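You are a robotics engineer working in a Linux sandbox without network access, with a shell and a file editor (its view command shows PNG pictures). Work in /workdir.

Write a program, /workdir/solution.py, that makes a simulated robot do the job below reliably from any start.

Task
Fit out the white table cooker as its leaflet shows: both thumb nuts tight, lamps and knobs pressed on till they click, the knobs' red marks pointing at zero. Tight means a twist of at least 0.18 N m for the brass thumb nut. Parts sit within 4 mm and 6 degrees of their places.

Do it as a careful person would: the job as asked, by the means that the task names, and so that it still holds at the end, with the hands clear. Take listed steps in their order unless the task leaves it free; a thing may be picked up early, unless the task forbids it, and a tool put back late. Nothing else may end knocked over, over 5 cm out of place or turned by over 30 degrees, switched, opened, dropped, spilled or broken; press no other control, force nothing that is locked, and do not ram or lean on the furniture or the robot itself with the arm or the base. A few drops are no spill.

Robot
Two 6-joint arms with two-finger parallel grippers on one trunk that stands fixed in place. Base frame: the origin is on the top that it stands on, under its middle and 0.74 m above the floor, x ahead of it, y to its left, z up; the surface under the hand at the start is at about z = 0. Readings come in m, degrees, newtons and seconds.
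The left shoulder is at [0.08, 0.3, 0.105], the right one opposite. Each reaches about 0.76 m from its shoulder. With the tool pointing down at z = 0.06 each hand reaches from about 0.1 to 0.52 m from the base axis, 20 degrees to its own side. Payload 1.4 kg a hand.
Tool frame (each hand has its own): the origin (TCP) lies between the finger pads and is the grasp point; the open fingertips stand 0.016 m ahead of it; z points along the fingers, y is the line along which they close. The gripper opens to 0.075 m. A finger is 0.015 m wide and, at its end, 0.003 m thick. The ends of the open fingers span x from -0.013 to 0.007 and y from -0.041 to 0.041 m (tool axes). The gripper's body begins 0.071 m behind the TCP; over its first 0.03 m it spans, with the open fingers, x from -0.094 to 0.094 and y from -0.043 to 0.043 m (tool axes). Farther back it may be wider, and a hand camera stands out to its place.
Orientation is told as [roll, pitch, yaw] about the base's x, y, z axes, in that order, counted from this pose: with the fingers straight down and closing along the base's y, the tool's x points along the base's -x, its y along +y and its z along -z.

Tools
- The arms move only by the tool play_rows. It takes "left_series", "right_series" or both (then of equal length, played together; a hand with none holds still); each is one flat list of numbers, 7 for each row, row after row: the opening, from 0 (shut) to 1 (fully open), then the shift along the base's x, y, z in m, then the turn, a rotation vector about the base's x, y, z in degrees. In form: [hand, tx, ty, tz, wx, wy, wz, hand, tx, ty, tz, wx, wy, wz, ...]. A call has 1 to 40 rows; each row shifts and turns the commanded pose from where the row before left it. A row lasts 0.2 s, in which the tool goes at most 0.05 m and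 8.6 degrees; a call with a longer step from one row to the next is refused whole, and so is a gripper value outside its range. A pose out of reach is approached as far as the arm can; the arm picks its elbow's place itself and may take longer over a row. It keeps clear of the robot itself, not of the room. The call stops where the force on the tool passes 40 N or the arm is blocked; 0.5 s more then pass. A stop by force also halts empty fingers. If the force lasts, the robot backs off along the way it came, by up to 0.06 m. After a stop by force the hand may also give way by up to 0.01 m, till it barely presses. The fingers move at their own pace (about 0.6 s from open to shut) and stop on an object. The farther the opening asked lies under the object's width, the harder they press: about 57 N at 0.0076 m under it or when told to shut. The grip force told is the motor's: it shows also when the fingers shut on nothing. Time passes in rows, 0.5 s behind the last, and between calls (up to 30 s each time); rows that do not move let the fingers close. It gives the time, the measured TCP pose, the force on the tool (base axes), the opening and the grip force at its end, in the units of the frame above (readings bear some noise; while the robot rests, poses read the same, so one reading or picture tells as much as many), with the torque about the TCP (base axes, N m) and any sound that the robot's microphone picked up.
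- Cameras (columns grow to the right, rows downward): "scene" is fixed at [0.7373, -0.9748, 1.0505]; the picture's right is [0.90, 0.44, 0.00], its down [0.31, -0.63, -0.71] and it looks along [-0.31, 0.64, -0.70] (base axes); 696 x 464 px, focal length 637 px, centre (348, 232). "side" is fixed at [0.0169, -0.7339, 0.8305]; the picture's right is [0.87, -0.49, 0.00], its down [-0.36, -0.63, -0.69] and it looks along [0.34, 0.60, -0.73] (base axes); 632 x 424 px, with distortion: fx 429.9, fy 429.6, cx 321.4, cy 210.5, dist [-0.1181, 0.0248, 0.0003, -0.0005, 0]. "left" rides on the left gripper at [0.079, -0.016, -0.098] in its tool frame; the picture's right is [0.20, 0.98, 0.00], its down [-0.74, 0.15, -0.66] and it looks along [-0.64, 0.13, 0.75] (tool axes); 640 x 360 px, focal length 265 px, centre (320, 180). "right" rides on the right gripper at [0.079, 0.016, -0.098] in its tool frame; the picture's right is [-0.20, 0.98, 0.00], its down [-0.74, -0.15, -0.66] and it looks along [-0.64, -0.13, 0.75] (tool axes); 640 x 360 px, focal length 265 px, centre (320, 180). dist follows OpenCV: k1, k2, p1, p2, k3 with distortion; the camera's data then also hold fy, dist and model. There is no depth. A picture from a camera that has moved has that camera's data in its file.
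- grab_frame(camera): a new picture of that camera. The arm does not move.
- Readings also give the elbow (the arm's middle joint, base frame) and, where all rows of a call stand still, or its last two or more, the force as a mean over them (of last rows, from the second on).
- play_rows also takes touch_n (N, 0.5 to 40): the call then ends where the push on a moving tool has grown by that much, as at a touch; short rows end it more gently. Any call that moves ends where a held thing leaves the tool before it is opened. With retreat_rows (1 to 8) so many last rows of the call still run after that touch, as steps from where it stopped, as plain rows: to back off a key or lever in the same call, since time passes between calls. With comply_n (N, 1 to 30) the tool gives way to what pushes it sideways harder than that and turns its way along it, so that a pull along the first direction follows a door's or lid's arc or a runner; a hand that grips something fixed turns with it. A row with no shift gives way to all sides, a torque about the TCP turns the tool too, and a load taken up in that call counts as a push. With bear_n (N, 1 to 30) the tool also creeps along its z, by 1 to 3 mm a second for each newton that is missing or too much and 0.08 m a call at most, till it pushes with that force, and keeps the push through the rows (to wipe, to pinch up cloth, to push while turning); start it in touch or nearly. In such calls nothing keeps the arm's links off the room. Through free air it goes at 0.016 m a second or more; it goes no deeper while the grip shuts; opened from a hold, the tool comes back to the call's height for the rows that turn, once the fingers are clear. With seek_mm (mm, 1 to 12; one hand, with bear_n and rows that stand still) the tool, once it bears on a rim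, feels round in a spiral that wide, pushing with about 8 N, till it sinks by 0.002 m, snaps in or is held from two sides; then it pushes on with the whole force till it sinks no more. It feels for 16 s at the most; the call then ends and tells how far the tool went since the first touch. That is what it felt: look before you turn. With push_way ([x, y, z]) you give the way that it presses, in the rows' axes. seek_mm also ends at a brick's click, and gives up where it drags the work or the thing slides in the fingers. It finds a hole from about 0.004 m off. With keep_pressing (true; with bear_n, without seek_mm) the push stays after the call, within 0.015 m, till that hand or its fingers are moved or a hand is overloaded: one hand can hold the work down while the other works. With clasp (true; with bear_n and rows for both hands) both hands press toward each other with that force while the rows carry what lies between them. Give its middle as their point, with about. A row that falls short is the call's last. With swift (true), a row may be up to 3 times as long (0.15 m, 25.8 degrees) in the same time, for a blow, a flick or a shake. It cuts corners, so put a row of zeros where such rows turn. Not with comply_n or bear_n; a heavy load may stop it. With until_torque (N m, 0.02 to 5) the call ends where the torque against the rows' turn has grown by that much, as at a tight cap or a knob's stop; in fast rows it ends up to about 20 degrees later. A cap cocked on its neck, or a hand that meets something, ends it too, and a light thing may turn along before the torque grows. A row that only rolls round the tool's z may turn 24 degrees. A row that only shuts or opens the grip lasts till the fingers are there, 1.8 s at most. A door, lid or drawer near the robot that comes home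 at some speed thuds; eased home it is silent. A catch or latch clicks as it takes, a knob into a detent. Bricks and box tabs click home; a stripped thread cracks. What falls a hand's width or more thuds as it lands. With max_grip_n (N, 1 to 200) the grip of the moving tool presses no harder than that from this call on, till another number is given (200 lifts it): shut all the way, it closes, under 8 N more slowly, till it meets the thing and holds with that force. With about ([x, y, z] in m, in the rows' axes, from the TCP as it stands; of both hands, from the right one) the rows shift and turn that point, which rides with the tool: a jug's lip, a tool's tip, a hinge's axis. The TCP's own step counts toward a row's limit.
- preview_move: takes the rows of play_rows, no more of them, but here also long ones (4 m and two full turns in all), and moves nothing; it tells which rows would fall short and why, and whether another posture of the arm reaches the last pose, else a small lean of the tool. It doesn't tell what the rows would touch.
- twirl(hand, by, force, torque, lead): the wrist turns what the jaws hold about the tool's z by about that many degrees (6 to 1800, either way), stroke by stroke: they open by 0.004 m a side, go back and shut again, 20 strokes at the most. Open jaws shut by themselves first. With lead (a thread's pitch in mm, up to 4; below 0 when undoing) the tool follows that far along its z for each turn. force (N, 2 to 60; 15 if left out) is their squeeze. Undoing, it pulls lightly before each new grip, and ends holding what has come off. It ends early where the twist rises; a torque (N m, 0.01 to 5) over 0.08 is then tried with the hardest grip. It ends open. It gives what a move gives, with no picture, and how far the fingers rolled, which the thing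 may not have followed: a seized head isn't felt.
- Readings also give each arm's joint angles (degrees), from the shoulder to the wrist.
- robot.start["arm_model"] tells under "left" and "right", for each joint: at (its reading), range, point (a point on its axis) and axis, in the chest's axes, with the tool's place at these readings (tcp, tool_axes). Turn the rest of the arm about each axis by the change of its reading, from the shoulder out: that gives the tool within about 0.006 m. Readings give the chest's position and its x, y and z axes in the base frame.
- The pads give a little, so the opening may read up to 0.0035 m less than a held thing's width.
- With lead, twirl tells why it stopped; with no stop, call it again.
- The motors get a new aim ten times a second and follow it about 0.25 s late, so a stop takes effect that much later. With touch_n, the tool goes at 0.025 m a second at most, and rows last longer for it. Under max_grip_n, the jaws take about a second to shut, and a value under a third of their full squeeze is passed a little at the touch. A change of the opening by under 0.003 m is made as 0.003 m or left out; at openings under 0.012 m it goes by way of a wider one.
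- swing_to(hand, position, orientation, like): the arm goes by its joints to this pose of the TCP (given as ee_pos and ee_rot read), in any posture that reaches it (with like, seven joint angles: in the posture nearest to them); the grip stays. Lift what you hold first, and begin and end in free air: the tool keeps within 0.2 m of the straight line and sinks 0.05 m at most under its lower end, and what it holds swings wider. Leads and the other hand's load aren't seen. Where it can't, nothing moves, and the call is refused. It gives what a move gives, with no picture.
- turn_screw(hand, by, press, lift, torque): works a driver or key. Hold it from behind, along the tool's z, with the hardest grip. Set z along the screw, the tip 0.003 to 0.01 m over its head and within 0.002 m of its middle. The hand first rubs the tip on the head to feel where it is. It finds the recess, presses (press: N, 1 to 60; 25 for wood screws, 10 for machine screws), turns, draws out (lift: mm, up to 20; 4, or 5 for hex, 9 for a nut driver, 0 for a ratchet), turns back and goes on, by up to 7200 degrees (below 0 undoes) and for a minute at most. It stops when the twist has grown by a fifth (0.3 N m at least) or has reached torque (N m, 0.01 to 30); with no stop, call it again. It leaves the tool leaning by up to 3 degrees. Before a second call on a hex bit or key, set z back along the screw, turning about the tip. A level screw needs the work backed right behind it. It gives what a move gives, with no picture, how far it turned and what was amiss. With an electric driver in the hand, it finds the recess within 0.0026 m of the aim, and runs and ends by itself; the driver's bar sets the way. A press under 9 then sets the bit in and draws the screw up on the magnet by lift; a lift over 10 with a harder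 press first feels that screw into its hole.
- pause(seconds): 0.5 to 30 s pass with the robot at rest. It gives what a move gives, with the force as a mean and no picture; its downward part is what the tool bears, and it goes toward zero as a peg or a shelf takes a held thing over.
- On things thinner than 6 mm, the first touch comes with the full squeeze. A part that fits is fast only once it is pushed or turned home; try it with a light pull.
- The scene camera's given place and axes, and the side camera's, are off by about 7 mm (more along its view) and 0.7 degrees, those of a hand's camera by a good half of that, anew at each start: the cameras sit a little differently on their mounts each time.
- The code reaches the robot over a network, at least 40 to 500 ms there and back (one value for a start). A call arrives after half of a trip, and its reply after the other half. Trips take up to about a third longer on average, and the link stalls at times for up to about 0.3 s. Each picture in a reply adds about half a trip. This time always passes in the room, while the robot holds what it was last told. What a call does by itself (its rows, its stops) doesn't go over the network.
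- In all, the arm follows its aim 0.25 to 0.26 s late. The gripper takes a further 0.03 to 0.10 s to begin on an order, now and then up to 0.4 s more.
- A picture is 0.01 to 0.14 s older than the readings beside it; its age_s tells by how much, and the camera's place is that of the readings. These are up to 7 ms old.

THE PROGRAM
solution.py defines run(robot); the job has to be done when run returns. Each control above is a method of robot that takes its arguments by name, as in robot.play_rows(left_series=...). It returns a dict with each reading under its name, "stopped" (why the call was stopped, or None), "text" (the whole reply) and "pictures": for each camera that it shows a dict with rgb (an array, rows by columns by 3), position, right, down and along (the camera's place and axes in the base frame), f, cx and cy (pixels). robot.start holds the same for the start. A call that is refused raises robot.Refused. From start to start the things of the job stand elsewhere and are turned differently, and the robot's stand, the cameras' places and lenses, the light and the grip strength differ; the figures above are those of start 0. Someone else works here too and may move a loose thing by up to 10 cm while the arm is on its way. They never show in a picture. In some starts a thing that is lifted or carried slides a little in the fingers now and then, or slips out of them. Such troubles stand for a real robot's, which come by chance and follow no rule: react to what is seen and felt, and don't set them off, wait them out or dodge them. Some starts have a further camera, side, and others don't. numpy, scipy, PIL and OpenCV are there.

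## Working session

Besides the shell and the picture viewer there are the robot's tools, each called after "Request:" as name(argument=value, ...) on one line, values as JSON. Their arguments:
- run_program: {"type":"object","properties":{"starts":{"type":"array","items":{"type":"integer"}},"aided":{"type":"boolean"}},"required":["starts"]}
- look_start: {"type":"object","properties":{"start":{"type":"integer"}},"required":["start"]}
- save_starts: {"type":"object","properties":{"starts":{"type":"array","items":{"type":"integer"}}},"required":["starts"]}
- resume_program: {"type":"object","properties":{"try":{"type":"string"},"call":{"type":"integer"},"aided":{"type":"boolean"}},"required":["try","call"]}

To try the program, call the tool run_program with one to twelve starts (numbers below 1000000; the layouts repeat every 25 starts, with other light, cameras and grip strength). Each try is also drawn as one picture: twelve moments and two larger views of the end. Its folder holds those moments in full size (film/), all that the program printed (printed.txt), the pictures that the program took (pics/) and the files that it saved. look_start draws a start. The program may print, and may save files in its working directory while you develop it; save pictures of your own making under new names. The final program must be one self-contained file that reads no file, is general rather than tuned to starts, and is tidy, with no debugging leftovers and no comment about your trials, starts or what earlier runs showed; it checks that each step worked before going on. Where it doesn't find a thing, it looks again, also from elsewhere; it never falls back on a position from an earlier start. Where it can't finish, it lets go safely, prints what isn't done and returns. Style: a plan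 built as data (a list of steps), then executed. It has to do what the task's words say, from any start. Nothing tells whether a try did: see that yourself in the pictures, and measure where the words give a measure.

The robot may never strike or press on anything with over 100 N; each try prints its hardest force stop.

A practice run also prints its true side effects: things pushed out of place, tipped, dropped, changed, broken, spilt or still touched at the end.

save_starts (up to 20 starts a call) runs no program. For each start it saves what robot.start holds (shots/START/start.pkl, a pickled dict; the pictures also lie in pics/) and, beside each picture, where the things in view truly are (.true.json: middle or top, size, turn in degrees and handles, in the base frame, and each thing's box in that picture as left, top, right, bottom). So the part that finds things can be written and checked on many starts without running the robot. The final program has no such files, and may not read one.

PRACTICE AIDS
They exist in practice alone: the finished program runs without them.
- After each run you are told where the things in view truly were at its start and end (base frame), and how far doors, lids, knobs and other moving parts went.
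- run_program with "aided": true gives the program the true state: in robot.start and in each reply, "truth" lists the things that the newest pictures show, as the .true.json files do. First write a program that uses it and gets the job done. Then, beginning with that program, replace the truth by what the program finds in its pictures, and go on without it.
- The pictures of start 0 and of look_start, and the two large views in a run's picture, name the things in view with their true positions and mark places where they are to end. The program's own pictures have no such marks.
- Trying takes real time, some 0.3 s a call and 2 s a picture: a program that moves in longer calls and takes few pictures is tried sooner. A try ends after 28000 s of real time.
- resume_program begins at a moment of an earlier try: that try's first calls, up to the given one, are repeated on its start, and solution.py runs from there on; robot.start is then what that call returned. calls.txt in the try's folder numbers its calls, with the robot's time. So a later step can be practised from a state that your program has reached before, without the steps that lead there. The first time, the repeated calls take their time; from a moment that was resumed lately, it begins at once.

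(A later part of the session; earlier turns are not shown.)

```bash
cd /workdir; cat src/d_models.py src/e_vision.py
```

```text
# ------------------------------------------------------------------------------------------------
# The things, in millimetres
# ------------------------------------------------------------------------------------------------

# Cross-sections of a finger from the tip back: z, camera side, far side, thickness at each of the two.
FINGER = np.array([[14.2, 6.2, -5.3, 2.7, 2], [-8.5, 5.8, -23.6, 6.7, 4], [-25, 7, -34.2, 11.2, 6],
                   [-42.5, 6.4, -49.2, 20.4, 8], [-56, 9, -62, 23, 10], [-68, 15, -94, 24, 12]])


def gripper_solids(side, width):
    """The fingers and what the hand's own camera sees of the body, in the tool frame."""
    half = width / 2 / MM
    solids = [box((-60, 22), (-48, 48), (-92, -66), "finger", step=FAR)]
    for s in (1, -1):
        rings = [np.array([(back, s * half, z), (front, s * half, z), (front, s * (half + thick), z),
                           (back, s * (half + thin), z)]) * MM for z, front, back, thick, thin in FINGER]
        solids += [Solid(a, b, "finger") for a, b in zip(rings, rings[1:])]
        solids.append(box((-60, 17), sorted((s * (half - 40), s * (half + 31))), (-76, -62), "finger", step=FAR))
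    return solids


REGULATOR_AT, CAPACITOR_AT, TERMINAL_AT, ELEMENT_AT, STUD_AT = (106, 98), (66, 0), (-112, 0), (-14, 98), (106, 166)
LAMP_AT = 28
PEGS_AT = [(ELEMENT_AT[0] + 52 * math.cos(a * DEG), s * ELEMENT_AT[1] + 52 * math.sin(a * DEG))
           for s in (1, -1) for a in (120, 240, 0)]


def pan_solids():
    solids = [box((-142, 142), (-202, 202), (5, 8), "floor", step=FAR)]
    pockets = [(CAPACITOR_AT, 8.5, 14, 8.4), (TERMINAL_AT, 12, 22, 10.3)]
    for s in (1, -1):
        solids += [box(sorted((s * 143, s * 140)), (-203, 203), (5, 29), "wall", top="rim", step=5 * MM),
                   box((-143, 143), sorted((s * 203, s * 200)), (5, 29), "wall", top="rim", step=5 * MM),
                   drum(8, (8, 39), "steel", (STUD_AT[0], s * STUD_AT[1]), sides=6, top="shine"),
                   drum(2.5, (39, 53), "shine", (STUD_AT[0], s * STUD_AT[1]), sides=10)]
        solids += [drum(3, (8, 42), "steel", (-110.4, s * ELEMENT_AT[1] + y), sides=10, top="shine")
                   for y in (-23.5, 23.5)]
        for angle in (45, 135, 225, 315):
            place = shift(ELEMENT_AT[0] * MM, s * ELEMENT_AT[1] * MM) @ turn(EZ, angle * DEG)
            stem, flare = box((84, 85.5), (-6, 6), (8, 34), "steel"), box((87.7, 89), (-6, 6), (0, 39), "steel")
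            solids += [stem.at(place), Solid(stem.high, flare.high, "shine").at(place)]
        pockets.append(((REGULATOR_AT[0], s * REGULATOR_AT[1]), 18, 22, 10.4))
    for ((x, y), wide, long, mouth), s in itertools.product(pockets, (1, -1)):
        solids.append(box((x - wide - 2.6, x + wide + 2.6), sorted((y + s * long, y + s * (long + 2.6))), (8, 14),
                          "black", step=2.1 * MM))
        solids += [box(sorted((x + r * wide, x + r * (wide + 2.6))), sorted((y + s * mouth, y + s * (long + 2.6))),
                       (8, 14), "black", step=2.1 * MM) for r in (1, -1)]
    return solids + [drum(3.5, (8, 18.5), "steel", at, sides=10, top="shine") for at in PEGS_AT]


def board_solids(long, wide):
    return [box((-long, long), (-wide, wide), (0, 7.6), "edge", top="board", step=6 * MM)]


def rack_solids():
    """The board with the holder for the lamps and the pegs for the springs."""
    solids = board_solids(174.5, 99.5) + [box((71.4, 165.8), (55.1, 84.8), (7, 28), "edge", top="board", step=3 * MM)]
    for x in (94, 146):
        solids.append(drum(5.6, (27, 28.1), "bore", (x, 70), sides=10))
        solids += [drum(3.2, (7, 16), "edge", (x, y), top="board", sides=10) for y in (-70, -24, 22)]
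    return solids


def rest_solids():
    return board_solids(28, 197) + [box((-22, 22), (y - 9, y + 9), (7, 24), "edge") for y in (-130, 130)]


def bench_solids():
    """The bench top, with its origin on the front edge."""
    return [box((-1000, 0), (-1000, 1000), (-40, 0), "table", step=10 * MM)]


def stand_solids():
    """The robot's own pole, and the plates and feet of its arms."""
    solids = [drum(57, (0, 45), "liner", step=FAR), drum(40, (45, 400), "liner", step=FAR)]
    for y in (-300, 300):
        solids += [box((22, 98), (y - 100, y + 100), (0, 6), "panel", step=FAR),
                   drum(48, (6, 160), "finger", (60, y), step=FAR)]
    return solids


def regulator_solids():
    solids = [box((-16.8, 16.8), (-20.8, 20.8), (0, 17.2), "case"),
              box((-16.8, 16.8), (-20.8, 20.8), (17.2, 23), "mirror", top="plate"),
              box((7.4, 16.4), (-19.8, 19.8), (22, 23.1), "blue"), box((15, 16.9), (-16, 16), (5, 13.6), "blue"),
              drum(3, (23, 46.5), "mirror", sides=10, top="shine")]
    return solids + [box((-13.8, -12.8), (y - 3, y + 3), (23, 26), "brass") for y in (-13.8, 13.8)]


def terminal_solids():
    solids = [box((-10.8, 10.8), (-20.8, 20.8), (0, 18.6), "white")]
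    for y in (-13, 0, 13):
        solids += [drum(3.3, (18, 18.9), "brass", (0, y), sides=10),
                   drum(2.8, (-10.9, 10.9), "black", (-7.8, y), sides=10).at(turn(EY, 90 * DEG))]
    return solids


def element_solids():
    solids = hoop(68.6, 80.7, (8.7, 27.2), "liner", top="ring", step=4 * MM)
    solids += hoop(80.7, 82.6, (0, 19), "mirror", step=4 * MM)
    return solids + [drum(80, (0, 8.7), "coil", step=FAR), box((-105.2, -84.4), (-17.8, 17.8), (6, 24.4), "ceramic"),
                     box((-102.2, -87.4), (-14.8, 14.8), (24, 24.9), "mirror"),
                     box((-69, 25), (-1.6, 1.6), (17, 20), "rim", step=4 * MM)]


def panel_solids():
    solids = [box((-28, 28), (-185, 185), (0, 3), "panel", step=4 * MM)]
    for s, paint in ((-1, "orange"), (1, "red")):
        solids += [drum(11.3, (2, 3.1), paint, (0, s * LAMP_AT)), drum(5.5, (2, 3.2), "bore", (0, s * LAMP_AT)),
                   drum(4.9, (2, 3.1), "bore", (0, s * REGULATOR_AT[1]), sides=12),
                   drum(3.5, (2, 3.1), "bore", (0, s * STUD_AT[1]), sides=10)]
    return solids


def nut_solids():
    return [drum(13.1, (5, 14), "brass", sides=20), drum(6.2, (0, 5), "brass"),
            drum(2.6, (-0.1, 14.1), "bore", sides=10)]


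def lamp_solids(paint):
    return [drum(5, (0, 18), "black", sides=12), drum(8, (18, 20), "mirror"), drum(7, (20, 28), paint)]


def knob_solids():
    return [drum(16.8, (0, 16.8), "white", taper=0.4, sides=24), box((-15.2, -1.7), (-1.4, 1.4), (16, 17), "red"),
            box((-17, -14), (-1.4, 1.4), (5, 16), "red"), drum(3.2, (-0.1, 1), "bore", sides=10)]


class Kind:
    """A sort of thing: its shape, the turns that leave it the same, how it may lie and how it may be held.

    ups are its own directions that may point up at rest. A pinch is a point (mm), the direction along
    which the fingers close on it, the width there, and how far past the point their tips may reach.
    """

    def __init__(self, name, solids, same=1, either_end=False, is_round=False, ups=(EZ,), pinches=(), lean=0, mass=0.0):
        self.name, self.shape, self.is_round, self.lean, self.mass = name, Shape(solids), is_round, lean * DEG, mass
        self.ups = [unit(up) for up in ups]
        self.spins = same > 2
        turns = [turn(EZ, 2 * math.pi * k / same) for k in range(same)]
        flip = frame(None, self.shape.middle) @ turn(EX, math.pi) @ frame(None, -self.shape.middle)
        self.same = np.array(turns + [flip @ T for T in turns] * either_end)
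        self.skin = self.shape.skin(300 if self.shape.reach > 0.05 else 100)
        if not pinches:
            return
        grasps = []
        for (point, closing, width, depths), sense, angle in itertools.product(pinches, (1, -1), GRASP_ANGLES):
            across = sense * unit(closing)
            along = rot(across * angle) @ -EZ
            grasps += [(frame(np.c_[np.cross(across, along), across, along],
                              np.array(point) * MM + along * (depth * MM - FINGERTIP)), width * MM, depth * MM)
                       for depth in depths]
        self.grasps, self.widths, self.depths = map(np.array, zip(*grasps))

    def resting(self, up, yaw=0.0, spin=0.0):
        """Its frames, for arrays of angles, with the middle above the origin and the lowest corner at height 0."""
        tipped = swing(up, EZ)
        T = np.zeros(np.shape(yaw) + (4, 4))
        T[..., :3, :3] = about_axis(2, yaw) @ tipped @ about_axis(2, spin + 0 * yaw)
        T[..., :2, 3] = -(T[..., :3, :3] @ self.shape.middle)[..., :2]
        T[..., 2, 3], T[..., 3, 3] = -(self.shape.corners @ tipped[2]).min(), 1
        return T


def all_round(radius, height, width, depths, count):
    """Pinches at equal angles about a thing's axis."""
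    return [((radius * math.cos(a), radius * math.sin(a), height), (math.cos(a), math.sin(a), 0), width, depths)
            for a in np.arange(count) * (2 if radius else 1) * math.pi / count]


FINGERTIP = 15 * MM
GRASP_ANGLES = np.arange(-180, 180, 7.5) * DEG
PAN, BOARD, RACK = Kind("pan", pan_solids()), Kind("board", board_solids(173, 105)), Kind("rack", rack_solids())
REST, STAND, BENCH = Kind("rest", rest_solids()), Kind("stand", stand_solids()), Kind("bench", bench_solids())
SPRING = Kind("support spring", [drum(7.2, (0, 19.8), "spring")], 24, True, True, (EZ, EX),
              [((0, 0, z), EY, 15, (3, 7)) for z in (10, 14)], lean=20)
CAPACITOR = Kind("capacitor", [box((-7.4, 7.4), (-12.9, 12.9), (0, 22), "yellow")], 2, True, False, (EZ, EX, EY),
                 [((0, 0, z), way, width, (3, 7)) for z in (11, 15) for way, width in ((EX, 15), (EY, 26))], lean=15)
TERMINAL = Kind("terminal block", terminal_solids(), 2, ups=(EZ, EX, EY, -EZ), lean=20,
                pinches=[((0, 0, z), way, width, (3, 7)) for z in (10, 14) for way, width in ((EX, 22), (EY, 42))])
REGULATOR = Kind("energy regulator", regulator_solids(), ups=(EZ, EX, -EX, EY, -EY), lean=20,
                 pinches=[((0, 0, z), way, width, (3, 7)) for z in (12, 16) for way, width in ((EX, 34), (EY, 42))])
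ELEMENT = Kind("element", element_solids(), is_round=True, pinches=all_round(75.5, 19, 14, (7,), 18), mass=0.3)
PANEL = Kind("control panel", panel_solids(), mass=0.17,
             pinches=[((0, y, 1.5), EX, 56, (9,)) for y in (-50, -25, 0, 25, 50)])
NUT = Kind("thumb nut", nut_solids(), 24, False, True, (EZ, -EZ, EX, (5, 0, 7)), [((0, 0, 9.5), EY, 26, (3, 6))], lean=25)
LAMPS = {paint: Kind(paint + " lamp", lamp_solids(paint), 24, False, True, (EZ, -EZ, (6, 0, 1)),
                     [((0, 0, 24), EY, 14, (3, 5))]) for paint in ("orange", "red")}
KNOB = Kind("knob", knob_solids(), 1, False, True, (EZ, -EZ, EX), all_round(0, 9.5, 34, (3, 7), 12), lean=25)


# ------------------------------------------------------------------------------------------------
# Pictures, and fitting shapes to their edges
# ------------------------------------------------------------------------------------------------

def contrast_table():
    """For each pair of paints: the colour direction that tells them apart, the step along it, its certainty."""
    spread = [np.outer(c, c) * shade ** 2 + np.eye(3) * ((tint * c.mean()) ** 2 + 16)
              for c, shade, tint in zip(COLOUR, SHADE, 0.075 + 0.3 * WARMTH)]
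    count = len(COLOUR)
    direction, step, sure = np.zeros((count, count, 3)), np.zeros((count, count)), np.zeros((count, count))
    for a, b in itertools.product(range(count), repeat=2):
        change = COLOUR[b] - COLOUR[a]
        best = np.linalg.solve(spread[a] + spread[b], change)
        sure[a, b] = math.sqrt(best @ change)
        direction[a, b] = unit(best if sure[a, b] > 1 else np.ones(3))
        step[a, b] = direction[a, b] @ change if sure[a, b] > 1 else 45
    return direction, step, sure


def tones(rgb):
    """Log brightness, warmth and greenness of colours."""
    r, g, b = np.moveaxis(np.log(rgb + np.float32(12)), -1, 0)
    return np.stack([(r + g + b) / 3, r - b, g - (r + b) / 2], -1)


TONE_LOW, TONE_STEP, TONE_COUNT = np.array([2.5, -1.4, -0.7]), np.array([0.1, 0.025, 0.0125]), np.array([32, 144, 112])


def likelihood_table():
    """Log likelihood of each tone under each paint, with long tails and a floor."""
    grid = TONE_LOW + (np.indices(TONE_COUNT).reshape(3, -1).T + 0.5) * TONE_STEP
    table = []
    for usual, spread, warming in zip(tones(COLOUR), np.c_[SHADE, WARMTH, GREENNESS], WARMING):
        off = grid - usual
        off[:, 1] -= warming * off[:, 0]
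        density = (1 + np.sum((off / spread) ** 2, 1) / 8) ** -5.5 / spread.prod()
        table.append(np.log(density + 0.6).astype(np.float32))
    table[PAINT["room"]] = np.max([table[PAINT[name]] for name in ("room", "table", "board", "edge")], 0)
    return np.array(table)


DIRECTION, STEP, SURE = contrast_table()
LIKELY = likelihood_table()
CREASED = [PAINT[name] for name in ("white", "yellow", "ceramic", "brass")]
MIRRORS = [PAINT[name] for name in ("steel", "shine", "wall", "mirror")]


def camera_frame(picture):
    axes = Rotation.from_matrix(np.c_[picture["right"], picture["down"], picture["along"]])
    return frame(axes.as_matrix(), picture["position"])


class View:
    """A hand camera's picture with the posture in which it was taken."""

    def __init__(self, arm, picture, way, width):
        self.arm, self.way, self.width = arm, way.copy(), width
        self.q = arm.solve(camera_frame(picture) @ inv(arm.mount_drawn))
        self.image = cv2.GaussianBlur(np.ascontiguousarray(picture["rgb"], np.uint8), (0, 0), 0.6)
        self.size = np.array(self.image.shape[1::-1])
        self.focal, self.centre = picture["f"], np.array([picture["cx"], picture["cy"]]) - 0.5
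        self.refresh()

    def refresh(self):
        """Takes over the arm's present calibration and masks the gripper."""
        self.tool = self.arm.tool(self.q, self.way)
        self.frame = self.tool @ self.arm.mount
        self.eye = self.frame[:3, 3]
        mask = np.zeros(self.image.shape[:2], np.uint8)
        for solid in gripper_solids(self.arm.side, self.width):
            corners = self.project(apply(self.tool, np.vstack([solid.low, solid.high])))
            cv2.fillConvexPoly(mask, cv2.convexHull(np.round(corners).clip(-3000, 3000).astype(np.int32)), 1)
        self.gripper = mask > 0
        self.blocked = cv2.dilate(mask, np.ones((7, 7), np.uint8)) > 0

    def project(self, X):
        local = (X - self.eye) @ self.frame[:3, :3]
        return local[..., :2] / np.maximum(local[..., 2:], 0.005) * self.focal + self.centre

    def rays(self, uv):
        return unit(np.concatenate([(uv - self.centre) / self.focal, uv[..., :1] * 0 + 1], -1) @ self.frame[:3, :3].T)

    def inside(self, uv, border=3):
        return np.all((uv >= border) & (uv < self.size - 1 - border), -1)

    def shows(self, uv, border=3):
        """Which places lie in the picture and clear of the gripper."""
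        at = np.round(uv).clip(0, self.size - 1).astype(int)
        return self.inside(uv, border) & ~self.blocked[at[..., 1], at[..., 0]]

    def colours(self, uv):
        flat = uv.reshape(-1, 2).astype(np.float32)
        padded = np.resize(flat, (len(flat) // 1024 + 1, 1024, 2))
        found = cv2.remap(self.image, padded, None, cv2.INTER_LINEAR, borderMode=cv2.BORDER_REPLICATE)
        return found.reshape(-1, 3)[:len(flat)].reshape(uv.shape[:-1] + (3,)) * self.arm.white


def bare_table(view, rays):
    """Stands in for the surroundings where nothing is known of them."""
    return np.full(len(rays), FAR), np.full(len(rays), PAINT["table"])


class Edges:
    """The edge samples of a shape in one view, each matched with the picture's nearest fitting edge."""

    def __init__(self, view, shape, T, around=bare_table, masked=True):
        self.view = view
        uv = view.project(apply(T, shape.points))
        k, cross, inner, outer = shape.outline(apply(inv(T), view.eye), view.shows(uv) if masked else view.inside(uv))
        X = apply(T, shape.points[k])
        cross = cross @ T[:3, :3].T
        distance = np.linalg.norm(X - view.eye, axis=1)
        depth, paint = around(view, unit(X - view.eye + cross * 0.7 * MM))
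        outer = np.where(outer < 0, paint, outer)
        weight = np.where(inner == outer, 0.4 * np.isin(inner, CREASED), np.where(SURE[inner, outer] > 1, 1.0, 0.2))
        weight[np.isin(inner, MIRRORS)] *= 0.3
        use = (depth > distance - 2.5 * MM) & (weight > 0)
        self.index, self.inner, self.outer, self.trust = k[use], inner[use], outer[use], weight[use]
        self.points, self.tangents, self.cross = shape.points[self.index], shape.tangents[self.index], cross[use]

    def match(self, T, reach):
        """Searches up to reach pixels across each sample."""
        view, X = self.view, apply(T, self.points)
        uv = view.project(X)
        along = unit(view.project(X + self.tangents @ T[:3, :3].T * 1e-4) - uv)
        normal = along[:, ::-1] * [-1, 1]
        normal *= np.sign(np.sum(normal * (view.project(X + self.cross * 1e-4) - uv), 1))[:, None]
        offsets = np.arange(-reach - 1, reach + 1.01, 0.5)
        line = uv[:, None] + offsets[:, None] * normal[:, None]
        profile = view.colours(line + np.array([-1.0, 0, 1])[:, None, None, None] * along[:, None]).mean(0)
        profile = np.einsum("nsc,nc->ns", profile, DIRECTION[self.inner, self.outer])
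        slope = profile[:, 2:] - profile[:, :-2]
        slope = np.where(SURE[self.inner, self.outer][:, None] > 1, slope, np.abs(slope))
        enough = np.clip(0.13 * STEP[self.inner, self.outer], 4, 20)[:, None]
        before, here, after = slope[:, :-2], slope[:, 1:-1], slope[:, 2:]
        offsets = offsets[2:-2]
        merit = np.where((here >= before) & (here > after), np.minimum(here, enough + 0.3 * here), 0)
        j = (merit * np.exp(-0.5 * (offsets / reach) ** 2)).argmax(1)
        i = np.arange(len(j))
        a, b, c = before[i, j], here[i, j], after[i, j]
        offset = offsets[j] + (0.25 * (a - c) / np.minimum(a - 2 * b + c, -1e-6)).clip(-0.5, 0.5)
        self.normal, self.target = normal, uv + offset[:, None] * normal
        self.weight = self.trust * np.clip(merit[i, j] / enough[:, 0], 0, 1) ** 2

    def misfit(self, T):
        """Pixels between samples and their matches, and their change with a step of the pose."""
        view, X = self.view, apply(T, self.points)
        uv = view.project(X)
        depth = (X - view.eye) @ view.frame[:3, 2]
        pull = np.c_[self.normal * view.focal, -np.sum(self.normal * (uv - view.centre), 1)]
        pull = pull @ view.frame[:3, :3].T / depth[:, None]
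        return np.sum((uv - self.target) * self.normal, 1), np.c_[pull, np.cross(X - T[:3, 3], pull)]


class Fit:
    """A shape's pose fitted to views; support is the share of its edges that the pictures bear out."""

    def __init__(self, shape, T, views, firmness, reaches, around=bare_table, prior=None, masked=True):
        prior = T if prior is None else prior
        drawn_at = None
        for reach in reaches:
            if drawn_at is None or np.any(np.abs(gap(T, drawn_at)) > np.repeat([1.5 * MM, 3 * DEG], 3)):
                self.edges = [Edges(view, shape, T, around, masked) for view in views]
                self.edges, drawn_at = [e for e in self.edges if len(e.points) > 3], T
            for e in self.edges:
                e.match(T, reach)
            for _ in range(3):
                H, g = np.zeros((6, 6)), np.zeros(6)
                for e in self.edges:
                    misfit, slopes = e.misfit(T)
                    weight = e.weight / (1 + (misfit / max(reach / 3, 0.8)) ** 2) ** 2 / max(1, reach / 3) ** 2
                    H += slopes.T @ (slopes * weight[:, None])
                    g += slopes.T @ (weight * misfit)
                T = moved(T, -np.linalg.solve(H + firmness, g + firmness @ gap(T, prior)))
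        self.pose, self.information = T, H
        self.count = sum(e.trust.sum() for e in self.edges)
        borne = sum(np.sum(e.weight * np.exp(-0.5 * e.misfit(T)[0] ** 2)) for e in self.edges)
        self.support = borne / (self.count + 1e-9)


def sighting(view, shape, T, doubt, reaches, guess=np.zeros(6), **options):
    """Where the camera truly was, told by a shape at the known pose T: frame, information and the fit."""
    lever = np.eye(6)
    lever[:3, 3:] = np.cross(np.eye(3), T[:3, 3] - view.eye).T
    back = np.linalg.inv(lever)
    fit = Fit(shape, moved(T, -lever @ guess), [view], back.T @ np.linalg.inv(doubt) @ back, reaches, prior=T, **options)
    return T @ inv(fit.pose) @ view.frame, lever.T @ fit.information @ lever / 0.8 ** 2, fit
```

```bash
cd /workdir; cat src/f_world.py src/h_survey.py src/j_job.py
```

```text
# ------------------------------------------------------------------------------------------------
# What is known of the bench
# ------------------------------------------------------------------------------------------------

class Thing:
    def __init__(self, kind, pose):
        self.kind, self.pose = kind, pose
        self.slot = None

    @property
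    def middle(self):
        return apply(self.pose, self.kind.shape.middle)

    def cast(self, eye, rays):
        return self.kind.shape.cast(apply(inv(self.pose), eye), rays @ self.pose[:3, :3])[:2]

    def met_by(self, eye, rays):
        """Indices of the rays that come near it."""
        to = self.middle - eye
        inside = to @ to - self.kind.shape.reach ** 2
        return np.arange(len(rays)) if inside < 0 else np.flatnonzero(rays @ to > math.sqrt(inside))


def cast_at(things, eye, rays):
    """Distance and paint of what each ray meets among these things."""
    depth, paint = np.full(len(rays), FAR), np.full(len(rays), PAINT["room"])
    for thing in things:
        k = thing.met_by(eye, rays)
        if len(k):
            distance, colour = thing.cast(eye, rays[k])
            nearer = distance < depth[k]
            depth[k[nearer]], paint[k[nearer]] = distance[nearer], colour[nearer]
    return depth, paint


def among(things):
    """The surroundings, as Fit takes them."""
    return lambda view, rays: cast_at(things, view.eye, rays)


class Terrain:
    """Heights of things on a grid of millimetres, plain and with two margins."""

    CORNER, CELLS = np.array([-0.1, -0.72]), np.array([760, 1440])

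    def __init__(self, things):
        self.top = np.full(self.CELLS, -0.3, np.float32)
        solids = [apply(thing.pose, np.vstack([s.low, s.high])) for thing in things for s in thing.kind.shape.solids]
        for corners in sorted(solids, key=lambda X: X[:, 2].max()):
            outline = cv2.convexHull(np.round((corners[:, 1::-1] - self.CORNER[::-1]) / MM * 8).astype(np.int32))
            cv2.fillConvexPoly(self.top, outline, float(corners[:, 2].max()), cv2.LINE_8, 3)
        self.near = cv2.dilate(self.top, np.ones((3, 3), np.uint8))
        self.wide = cv2.dilate(self.near, disc(4))
        self.under = cv2.erode(self.top, disc(4))

    def cell(self, X):
        at = np.nan_to_num((X[..., :2] - self.CORNER) / MM + 0.5).astype(int).clip(0, self.CELLS - 1)
        return at[..., 0], at[..., 1]

    def height(self, X):
        return self.top[self.cell(X)]

    def ground(self, X):
        """Height of what would bear a thing there: pegs and thin walls do not count."""
        ring = np.c_[np.cos(np.arange(7) * 0.9), np.sin(np.arange(7) * 0.9)] * 5 * MM
        return np.maximum(np.median(self.height(X[..., None, :2] + ring), -1), 0)


def disc(radius):
    return cv2.getStructuringElement(cv2.MORPH_ELLIPSE, (2 * radius + 1,) * 2)


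class Scene:
    """A view, and what the known things would show in it."""

    STEP = 3

    def __init__(self, view, things):
        self.view = view
        tone = ((tones(view.image * view.arm.white) - TONE_LOW) / TONE_STEP).astype(int).clip(0, TONE_COUNT - 1)
        self.tone = np.ravel_multi_index(np.moveaxis(tone, -1, 0), TONE_COUNT).astype(np.int32)
        columns, rows = (np.arange(self.STEP // 2, n + self.STEP // 2, self.STEP) for n in view.size)
        self.rays = view.rays(np.stack(np.meshgrid(columns, rows), -1).astype(float)).reshape(-1, 3)
        self.grid = len(rows), len(columns)
        self.depth, self.paint = cast_at(things, view.eye, self.rays)

    def add(self, thing):
        depth, paint = cast_at([thing], self.view.eye, self.rays)
        nearer = depth < self.depth + 2 * MM
        self.depth[nearer], self.paint[nearer] = depth[nearer], paint[nearer]

    def look_up(self, X):
        """For points: whether they would show, the tone seen there and its likelihood without them."""
        view = self.view
        uv = np.round(view.project(X)).astype(int)
        u, v = uv[..., 0].clip(0, view.size[0] - 1), uv[..., 1].clip(0, view.size[1] - 1)
        cell = v // self.STEP * self.grid[1] + u // self.STEP
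        sight = X - view.eye
        shown = (u == uv[..., 0]) & (v == uv[..., 1]) & ~view.blocked[v, u]
        shown &= np.einsum("...c,...c", sight, sight) < (self.depth[cell] + 4 * MM) ** 2
        tone = self.tone[v, u]
        return shown, tone, LIKELY[self.paint[cell], tone]


def evidence(kind, poses, scenes):
    """For an array of poses: how much better the thing explains the pictures, and its area in them."""
    points, normals, paints, areas = kind.skin
    R = np.swapaxes(poses[:, :3, :3], 1, 2)
    X, N = points @ R + poses[:, None, :3, 3], normals @ R
    gain, area = np.zeros(len(poses)), np.zeros(len(poses))
    for scene in scenes:
        shown, tone, without = scene.look_up(X)
        facing = np.einsum("pnc,pc->pn", N, unit(scene.view.eye - X.mean(1))).clip(0) * areas * shown
        gain += np.sum(facing * (LIKELY[paints, tone] - without).clip(-6, 6), 1)
        area += facing.sum(1)
    return gain, area


def best_views(views, point, count, reach=0.0):
    """The views that show a point most closely."""
    shown = [v for v in views if (point - v.eye) @ v.frame[:3, 2] > 0.03 and norm(point - v.eye) < 0.4
             and (v.shows(v.project(point), 8) or reach > 0.05 and v.inside(v.project(point), -100))]
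    return sorted(shown, key=lambda v: norm(point - v.eye))[:count]


def guess_pose(kind, up, centre, radius, scenes, terrain, rng, yaw=math.pi, lift=0.0, uneven=False):
    """The likeliest resting pose near a place, on the terrain or at a given height, by ever closer random tries."""
    count = int(np.clip((1 if kind.spins and abs(up[2]) > 0.99 else 3) * 250 * radius / kind.shape.reach, 150, 1500))
    rolls = kind.is_round and not kind.spins and abs(up[2]) < 0.9
    limits = np.array([radius, radius, yaw, math.pi * rolls, 0, 0, 0])
    tries = np.r_[centre[:2], np.zeros(5)] + rng.uniform(-1, 1, (count, 7)) * limits
    spread = limits * [0.25, 0.25, 0.1, 0.1, 0, 0, 0]
    if kind.shape.reach < 0.05:
        below = terrain.height(centre + rng.uniform(-1, 1, (60, 3)) * kind.shape.reach)
        uneven = np.ptp(np.percentile(below.clip(0), [10, 90])) > 3 * MM
        spread[4:] = np.array([8 * DEG, 8 * DEG, 2 * MM]) * uneven
    elif uneven:
        spread[4:] = 2 * DEG, 2 * DEG, 6 * MM
    for round_ in range(6 if uneven else 4):
        poses = kind.resting(up, tries[:, 2], tries[:, 3])
        middle = poses[:, :3, :3] @ kind.shape.middle + poses[:, :3, 3]
        poses[:, :3, :3] = about_axis(0, tries[:, 4]) @ about_axis(1, tries[:, 5]) @ poses[:, :3, :3]
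        middle += np.c_[tries[:, :2], tries[:, 6] + (lift or terrain.ground(tries))]
        poses[:, :3, 3] = middle - poses[:, :3, :3] @ kind.shape.middle
        gain = evidence(kind, poses, scenes)[0]
        order = np.argsort(-gain)[:max(12 >> round_, 3)]
        kept = tries[order]
        noise = rng.normal(size=(70, 7)) * spread * (0.75 if uneven else 0.5) ** round_
        tries = np.vstack([kept, np.resize(kept, (70, 7)) + noise])
    return gain[order[0]], poses[order[0]]


def best_spin(kind, T, scenes):
    """The turn about its own axis at which a round thing's markings agree with the pictures."""
    poses = np.array([T @ turn(EZ, a * DEG) for a in range(0, 360, 4)])
    return poses[evidence(kind, poses, scenes)[0].argmax()]


def firm_at(kind, T, shift_sd, turn_sd):
    """Information matrix that holds the thing's middle, not its origin, within these deviations."""
    lever = np.eye(6)
    lever[:3, 3:] = np.cross(np.eye(3), T[:3, :3] @ kind.shape.middle).T
    return lever.T @ stiffness(shift_sd, turn_sd) @ lever


def laid_down(kind, T, terrain):
    """The resting pose next to T, or None if the thing leans or hangs."""
    up = T[2, :3]
    ups = [S[:3, :3] @ u for S in kind.same for u in kind.ups]
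    if kind.is_round:
        ups = [np.r_[unit(up[:2] + 1e-9) * norm(u[:2]), u[2]] for u in ups]
    rest = max(ups, key=lambda u: u @ up)
    middle = apply(T, kind.shape.middle)
    R = swing(T[:3, :3] @ rest, EZ) @ T[:3, :3]
    level = frame(R, middle - R @ kind.shape.middle)
    corners = apply(level, kind.shape.corners)
    drop = corners[:, 2].min() - terrain.ground(middle)
    return shift(z=-drop) @ level if angle_between(rest, up) < 7 * DEG and abs(drop) < 3.5 * MM else None


def pin_down(kind, T, scenes, things, terrain):
    """Fits a thing's edges freely, and again at rest if it turns out to be so. Also tells how plausible that is."""
    around, views = among(things), [scene.view for scene in scenes]
    firmness = firm_at(kind, T, [4 * MM, 4 * MM, 2.5 * MM], [6 * DEG, 6 * DEG, 10 * DEG])
    fit = Fit(kind.shape, T, views, firmness, (8, 5, 3, 2) if kind.shape.reach > 0.05 else (4, 3, 2, 2), around)
    if kind.is_round and not kind.spins:
        fit = Fit(kind.shape, best_spin(kind, fit.pose, scenes), views, firmness, (4, 3, 2), around)
    level = laid_down(kind, fit.pose, terrain)
    if level is not None:
        firmness = firm_at(kind, T, [3 * MM, 3 * MM, 0.15 * MM], [0.1 * DEG, 0.1 * DEG, 8 * DEG])
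        return Fit(kind.shape, level, views, firmness, (3, 2), around), 1.0
    corners = apply(fit.pose, kind.shape.corners)
    sunk = (terrain.under[terrain.cell(corners)] - corners[:, 2]).max()
    afloat = (corners[:, 2] - terrain.wide[terrain.cell(corners)]).min() * (kind is not PANEL)
    return fit, 0.93 / (1 + (max(sunk - MM, afloat - MM, 0) / (4 * MM)) ** 2)


def search(wanted, views, things, centre, half):
    """Finds things of the wanted kinds where the pictures show something that is not yet explained."""
    rng = np.random.default_rng(len(views))
    terrain = Terrain(things)
    scenes = {view: Scene(view, things) for view in views}
    wanted, things, found = list(wanted), list(things), []
    spots = np.stack(np.meshgrid(*(np.arange(c - h, c + h, 3 * MM) for c, h in zip(centre, half)), [0.0],
                                 indexing="ij"), -1)[:, :, 0]
    spots[..., 2] = terrain.ground(spots) + 9 * MM
    on_bench = ndimage.maximum_filter(terrain.height(spots), 3) > -0.1
    for big in (True, False):
        tried, misses = ~on_bench, 0
        while misses < (3 if big else 8):
            kinds = {kind: None for kind in wanted if (kind.shape.reach > 0.05) == big}
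            if not kinds:
                break
            paints = np.unique(np.concatenate([kind.skin[2] for kind in kinds]))
            total, count = np.zeros((len(paints),) + tried.shape), np.zeros(tried.shape)
            for scene in scenes.values():
                shown, tone, without = scene.look_up(spots)
                weight = shown / np.sum((spots - scene.view.eye) ** 2, -1) * 0.05
                total += weight * (LIKELY[paints[:, None, None], tone] - without).clip(-4, 4)
                count += weight
            by_paint = total / (count + 0.7)
            strength = ndimage.uniform_filter(by_paint.max(0), 15 if big else 3) * ~tried
            peak = np.unravel_index(strength.argmax(), strength.shape)
            if strength[peak] < 0.5:
                break
            spot = spots[peak]
            window = ndimage.uniform_filter(by_paint, (1, 3, 3))[(slice(None), *peak)]
            likely = [kind for kind in kinds if window[np.isin(paints, kind.skin[2])].max() > 0.4 * strength[peak]]
            thing = identify(likely, spot, scenes, things, terrain, rng)
            if thing:
                wanted.remove(thing.kind)
                things.append(thing)
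                found.append(thing)
                for scene in scenes.values():
                    scene.add(thing)
            else:
                misses += 1
            tried |= np.linalg.norm(spots - spot, axis=-1) < (40 if big else 9) * MM
    return found


def identify(kinds, spot, scenes, things, terrain, rng):
    """The thing of one of these kinds that the pictures show at a spot, or None."""
    guesses = []
    for kind in kinds:
        near = [scenes[view] for view in best_views(scenes, spot, 4, kind.shape.reach)]
        for up in kind.ups:
            radius = kind.shape.reach * (0.8 if kind is PANEL else 0.6)
            guesses.append((*guess_pose(kind, up, spot, radius, near, terrain, rng, lift=24 * MM * (kind is PANEL)), kind))
    guesses.sort(key=lambda guess: -guess[0])
    best, best_merit = None, 0.0
    for gain, T, kind in guesses[:4]:
        if gain <= 0 or gain < 0.6 * guesses[0][0]:
            break
        close = [scenes[view] for view in best_views(scenes, apply(T, kind.shape.middle), 5, kind.shape.reach)]
        fit, plausible = pin_down(kind, T, close, things, terrain)
        near = [scenes[view] for view in best_views(scenes, spot, 4, kind.shape.reach)]
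        gain, area = (value[0] for value in evidence(kind, fit.pose[None], near))
        merit = gain * (0.6 + fit.support) * plausible
        if TRACE: print("   try", kind.name, (apply(fit.pose, kind.shape.middle) / MM).round(), fit.pose[2, :3].round(2), "gain %.0f mean %.2f support %.2f count %.0f pl %.2f merit %.0f" % (gain * 1e6, gain / (area + 1e-9), fit.support, fit.count, plausible, merit * 1e6))
        if fit.support > 0.35 and gain > 1.2 * area and fit.count > 20 and merit > best_merit:
            best, best_merit = Thing(kind, fit.pose), merit
    return best


# ------------------------------------------------------------------------------------------------
# Getting to know the arms and the bench
# ------------------------------------------------------------------------------------------------

def grid(centre, half, step, z=0.0):
    """Points over a rectangle, as an array of rows and columns."""
    axes = [np.linspace(c - h, c + h, int(2 * h / step) + 1) for c, h in zip(centre, half)]
    return np.stack(np.meshgrid(*axes, [z], indexing="ij"), -1)[:, :, 0]


class Calibration:
    """Learns an arm's errors from its camera's views of the pan and of its own fingers."""

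    def __init__(self, arm):
        self.arm, self.sightings, self.mounts = arm, {}, {}

    def balance_on_fingers(self, view):
        core = cv2.erode(view.gripper.astype(np.uint8), disc(10)) > 0
        white = 1 / np.maximum(view.image[core].mean(0), 1)
        self.arm.white = (white / white.mean()).astype(np.float32)

    def balance_on_pan(self, pan):
        floor = apply(pan, grid((0, 0), (0.12, 0.18), 0.01, 8 * MM).reshape(-1, 3))
        seen = np.vstack([view.colours(uv[view.shows(uv)]) for view in self.sightings for uv in [view.project(floor)]])
        self.arm.white = (self.arm.white * COLOUR[PAINT["floor"]] / np.median(seen, 0)).astype(np.float32)

    def find_pan(self, view, centre):
        """The pan's frame as this view shows it before any calibration, or None."""
        self.balance_on_fingers(view)
        scene, rng = Scene(view, []), np.random.default_rng(0)
        firmness = stiffness(15 * MM, 4 * DEG)
        best = None
        for attempt in range(30):
            if attempt % 10 == 0:
                guess = guess_pose(PAN, EZ, centre, 0.12, [scene], None, rng, 0.35, 5 * MM, True)[1]
            start = moved(guess, rng.normal(0, 1, 6) * np.repeat([5 * MM, 1.5 * DEG], 3) * (attempt % 10 > 0))
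            fit = Fit(PAN.shape, start, [view], firmness, (16, 12, 8, 5, 3, 2, 2))
            if fit.count > 150 and (best is None or fit.support > best.support):
                best = fit
            if best and best.support > 0.72:
                break
        if TRACE: print("find_pan", attempt, best and (round(best.support, 2), round(best.count), best.pose[:3, 3]))
        return best.pose if best and best.support > 0.6 else None

    def add(self, view, pan, seen_at=None):
        """Takes in a view if it shows enough of the pan; seen_at is where the pan was found in it."""
        view.refresh()
        slopes = self.arm.camera_slopes(view.q, view.way)[1]
        doubt = slopes @ self.arm.doubt @ slopes.T + np.linalg.inv(stiffness(0.5 * MM, 0.15 * DEG))
        blur = view.focal * (math.sqrt(np.trace(doubt[:3, :3])) / 0.15 + math.sqrt(np.trace(doubt[3:, 3:])))
        guess = np.zeros(6)
        if seen_at is not None:
            guess, blur = gap(pan @ inv(seen_at) @ view.frame, view.frame), 4
        reaches = [r for r in (20, 16, 12, 8, 5, 3, 2, 2) if r < max(1.5 * blur, 3.5)]
        rng = np.random.default_rng(0)
        for attempt in range(20 if blur > 8 else 1):
            seen, information, fit = sighting(view, PAN.shape, pan, doubt, reaches, guess)
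            if fit.count < 60:
                break
            if fit.support > 0.65:
                self.sightings[view] = view.q, view.way, seen, information
                self.arm.calibrate(self.sightings.values(), self.mounts.values())
                break
            guess = rng.multivariate_normal(np.zeros(6), 0.4 * doubt)
        if TRACE: print("  sighting", attempt, round(blur), round(fit.count), round(fit.support, 2))

    def add_fingers(self, view):
        """Ties the camera to the fingers, where they stand out against what lies behind them."""
        view.refresh()
        solids = gripper_solids(self.arm.side, view.width)
        fingers = Shape(solids[1:4] + solids[7:10])
        axes = np.kron(np.eye(2), view.tool[:3, :3])
        doubt = axes @ self.arm.doubt[Arm.MOUNT, Arm.MOUNT] @ axes.T + np.linalg.inv(stiffness(0.3 * MM, 0.1 * DEG))
        seen, information, fit = sighting(view, fingers, view.tool, doubt, (6, 4, 3, 2), around=among([]), masked=False)
        if TRACE: print("  fingers", round(view.width, 3), round(fit.count), round(fit.support, 2), (gap(inv(view.tool) @ seen, self.arm.mount) / ([MM] * 3 + [DEG] * 3)).round(2))
        if fit.support > 0.3:
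            self.mounts[view] = inv(view.tool) @ seen, axes.T @ information @ axes / 25

    def finish(self, views, pan):
        self.balance_on_pan(pan)
        for view in views:
            self.add(view, pan)
        for view in list(self.sightings)[:6]:
            self.add_fingers(view)
        self.arm.calibrate(self.sightings.values(), self.mounts.values())
        for view in views:
            view.refresh()


def find_front_edge(views, pan):
    """The bench, from how far beyond the pan its wood reaches."""
    spots = apply(pan, grid((0.35, 0), (0.2, 0.45), 4 * MM))
    woody = np.zeros(len(spots))
    for view in views:
        uv = view.project(spots)
        shown = view.shows(uv) & (np.abs((spots - pan[:3, 3]) @ pan[:3, 1]) > 0.21)
        woody += np.sum(shown * np.sign(tones(view.colours(uv))[..., 1] - 0.2), 1)
    guess = shift(spots[np.cumsum(woody).argmax(), spots.shape[1] // 2, 0], pan[1, 3])
    firmness = stiffness([20 * MM, 0.1 * MM, 0.1 * MM], [0.01 * DEG, 0.01 * DEG, 3 * DEG])
    return Fit(BENCH.shape, guess, views, firmness, (24, 16, 8, 4, 3), among([Thing(PAN, pan)])).pose


def find_board(kind, views, things, centre):
    """A board's frame near a place, or None."""
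    scenes = [Scene(view, things) for view in views]
    gain, guess = guess_pose(kind, EZ, centre, 0.08, scenes, None, np.random.default_rng(0), 0.2, 1e-6)
    firmness = stiffness([10 * MM, 10 * MM, 0.1 * MM], [0.02 * DEG, 0.02 * DEG, 3 * DEG])
    fit = Fit(kind.shape, guess, views, firmness, (14, 10, 6, 4, 3, 2), among(things))
    if TRACE: print("board", kind.name, round(fit.support, 2), guess[:3, 3], fit.pose[:3, 3], round(yaw_of(fit.pose) / DEG, 1))
    return fit.pose if gain > 0 and fit.support > 0.3 else None


# ------------------------------------------------------------------------------------------------
# The job
# ------------------------------------------------------------------------------------------------

class Job:
    def __init__(self, robot):
        self.robot = robot
        self.hands = [Hand(robot, name) for name in HANDS[::-1]]
        self.things, self.pan = [], None

    def survey(self):
        """Finds the pan, calibrates both arms on it, and finds the bench, the boards and the parts."""
        unknown = Terrain([Thing(BENCH, shift(0.65, z=0.06)), Thing(STAND, np.eye(4))])
        views = {}
        for hand in self.hands:
            hand.follow(hand.arch(hand.q, hand.ready(20), unknown, 0.03))
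        for hand in self.hands:
            views[hand] = self.calibrate(hand, unknown)
        everything = sum(views.values(), [])
        pan = self.pan.pose
        self.things += [Thing(BENCH, find_front_edge(everything, pan)), Thing(STAND, self.hands[0].arm.base)]
        for hand, kind in zip(self.hands, (RACK, BOARD)):
            pose = find_board(kind, views[hand][-7:], self.things, pan[:3, 3] + [-0.03, 0.335 * hand.side, 0])
            if pose is not None:
                self.things.append(Thing(kind, pose))
        if TRACE: self.views = everything
        return everything

    def calibrate(self, hand, terrain):
        calibration, views = Calibration(hand.arm), []
        for x, y in ((0.33, 0.03), (0.33, 0.12), (0.25, 0.0), (0.42, 0.05), (0.33, -0.08)):
            centre = np.array([x, y * hand.side, 0])
            area = grid(centre, (0.14, 0.16), 0.04, 0.07).reshape(-1, 3)
            hand.travel(hand.viewpoints(area, 1, terrain, nearest=0.17, margin=0.05)[0], terrain, margin=0.04)
            views.append(hand.view())
            seen = calibration.find_pan(views[-1], centre)
            if seen is not None:
                break
        else:
            raise Trouble("the cooker's pan is not to be found")
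        if self.pan is None:
            self.pan = Thing(PAN, shift(*seen[:2, 3]) @ turn(EZ, yaw_of(seen)))
            self.things.append(self.pan)
        pan = self.pan.pose
        calibration.add(views[-1], pan, seen)
        bare = Terrain([Thing(BENCH, shift(0.65)), Thing(STAND, np.eye(4)), self.pan])
        bare.wide = terrain.wide
        areas = ((-0.04, 0.05), (0.2, 0.14), 6), ((0, 0.36), (0.19, 0.15), 7)
        for (x, y), half, count in areas:
            area = grid(pan[:2, 3] + (x, y * hand.side), half, 0.03, 0.02).reshape(-1, 3)
            for k, tool in enumerate(hand.viewpoints(area, count, bare, views, 0.15, 0.03)):
                hand.opening = (0.25, 0.6, 1.0)[k % 3] if y < 0.2 else 0.0
                hand.travel(tool, terrain, margin=0.025)
                views.append(hand.view())
                calibration.add(views[-1], pan)
        calibration.finish(views, pan)
        hand.follow(hand.arch(hand.q, hand.ready(20), terrain, 0.02))
        return views
```

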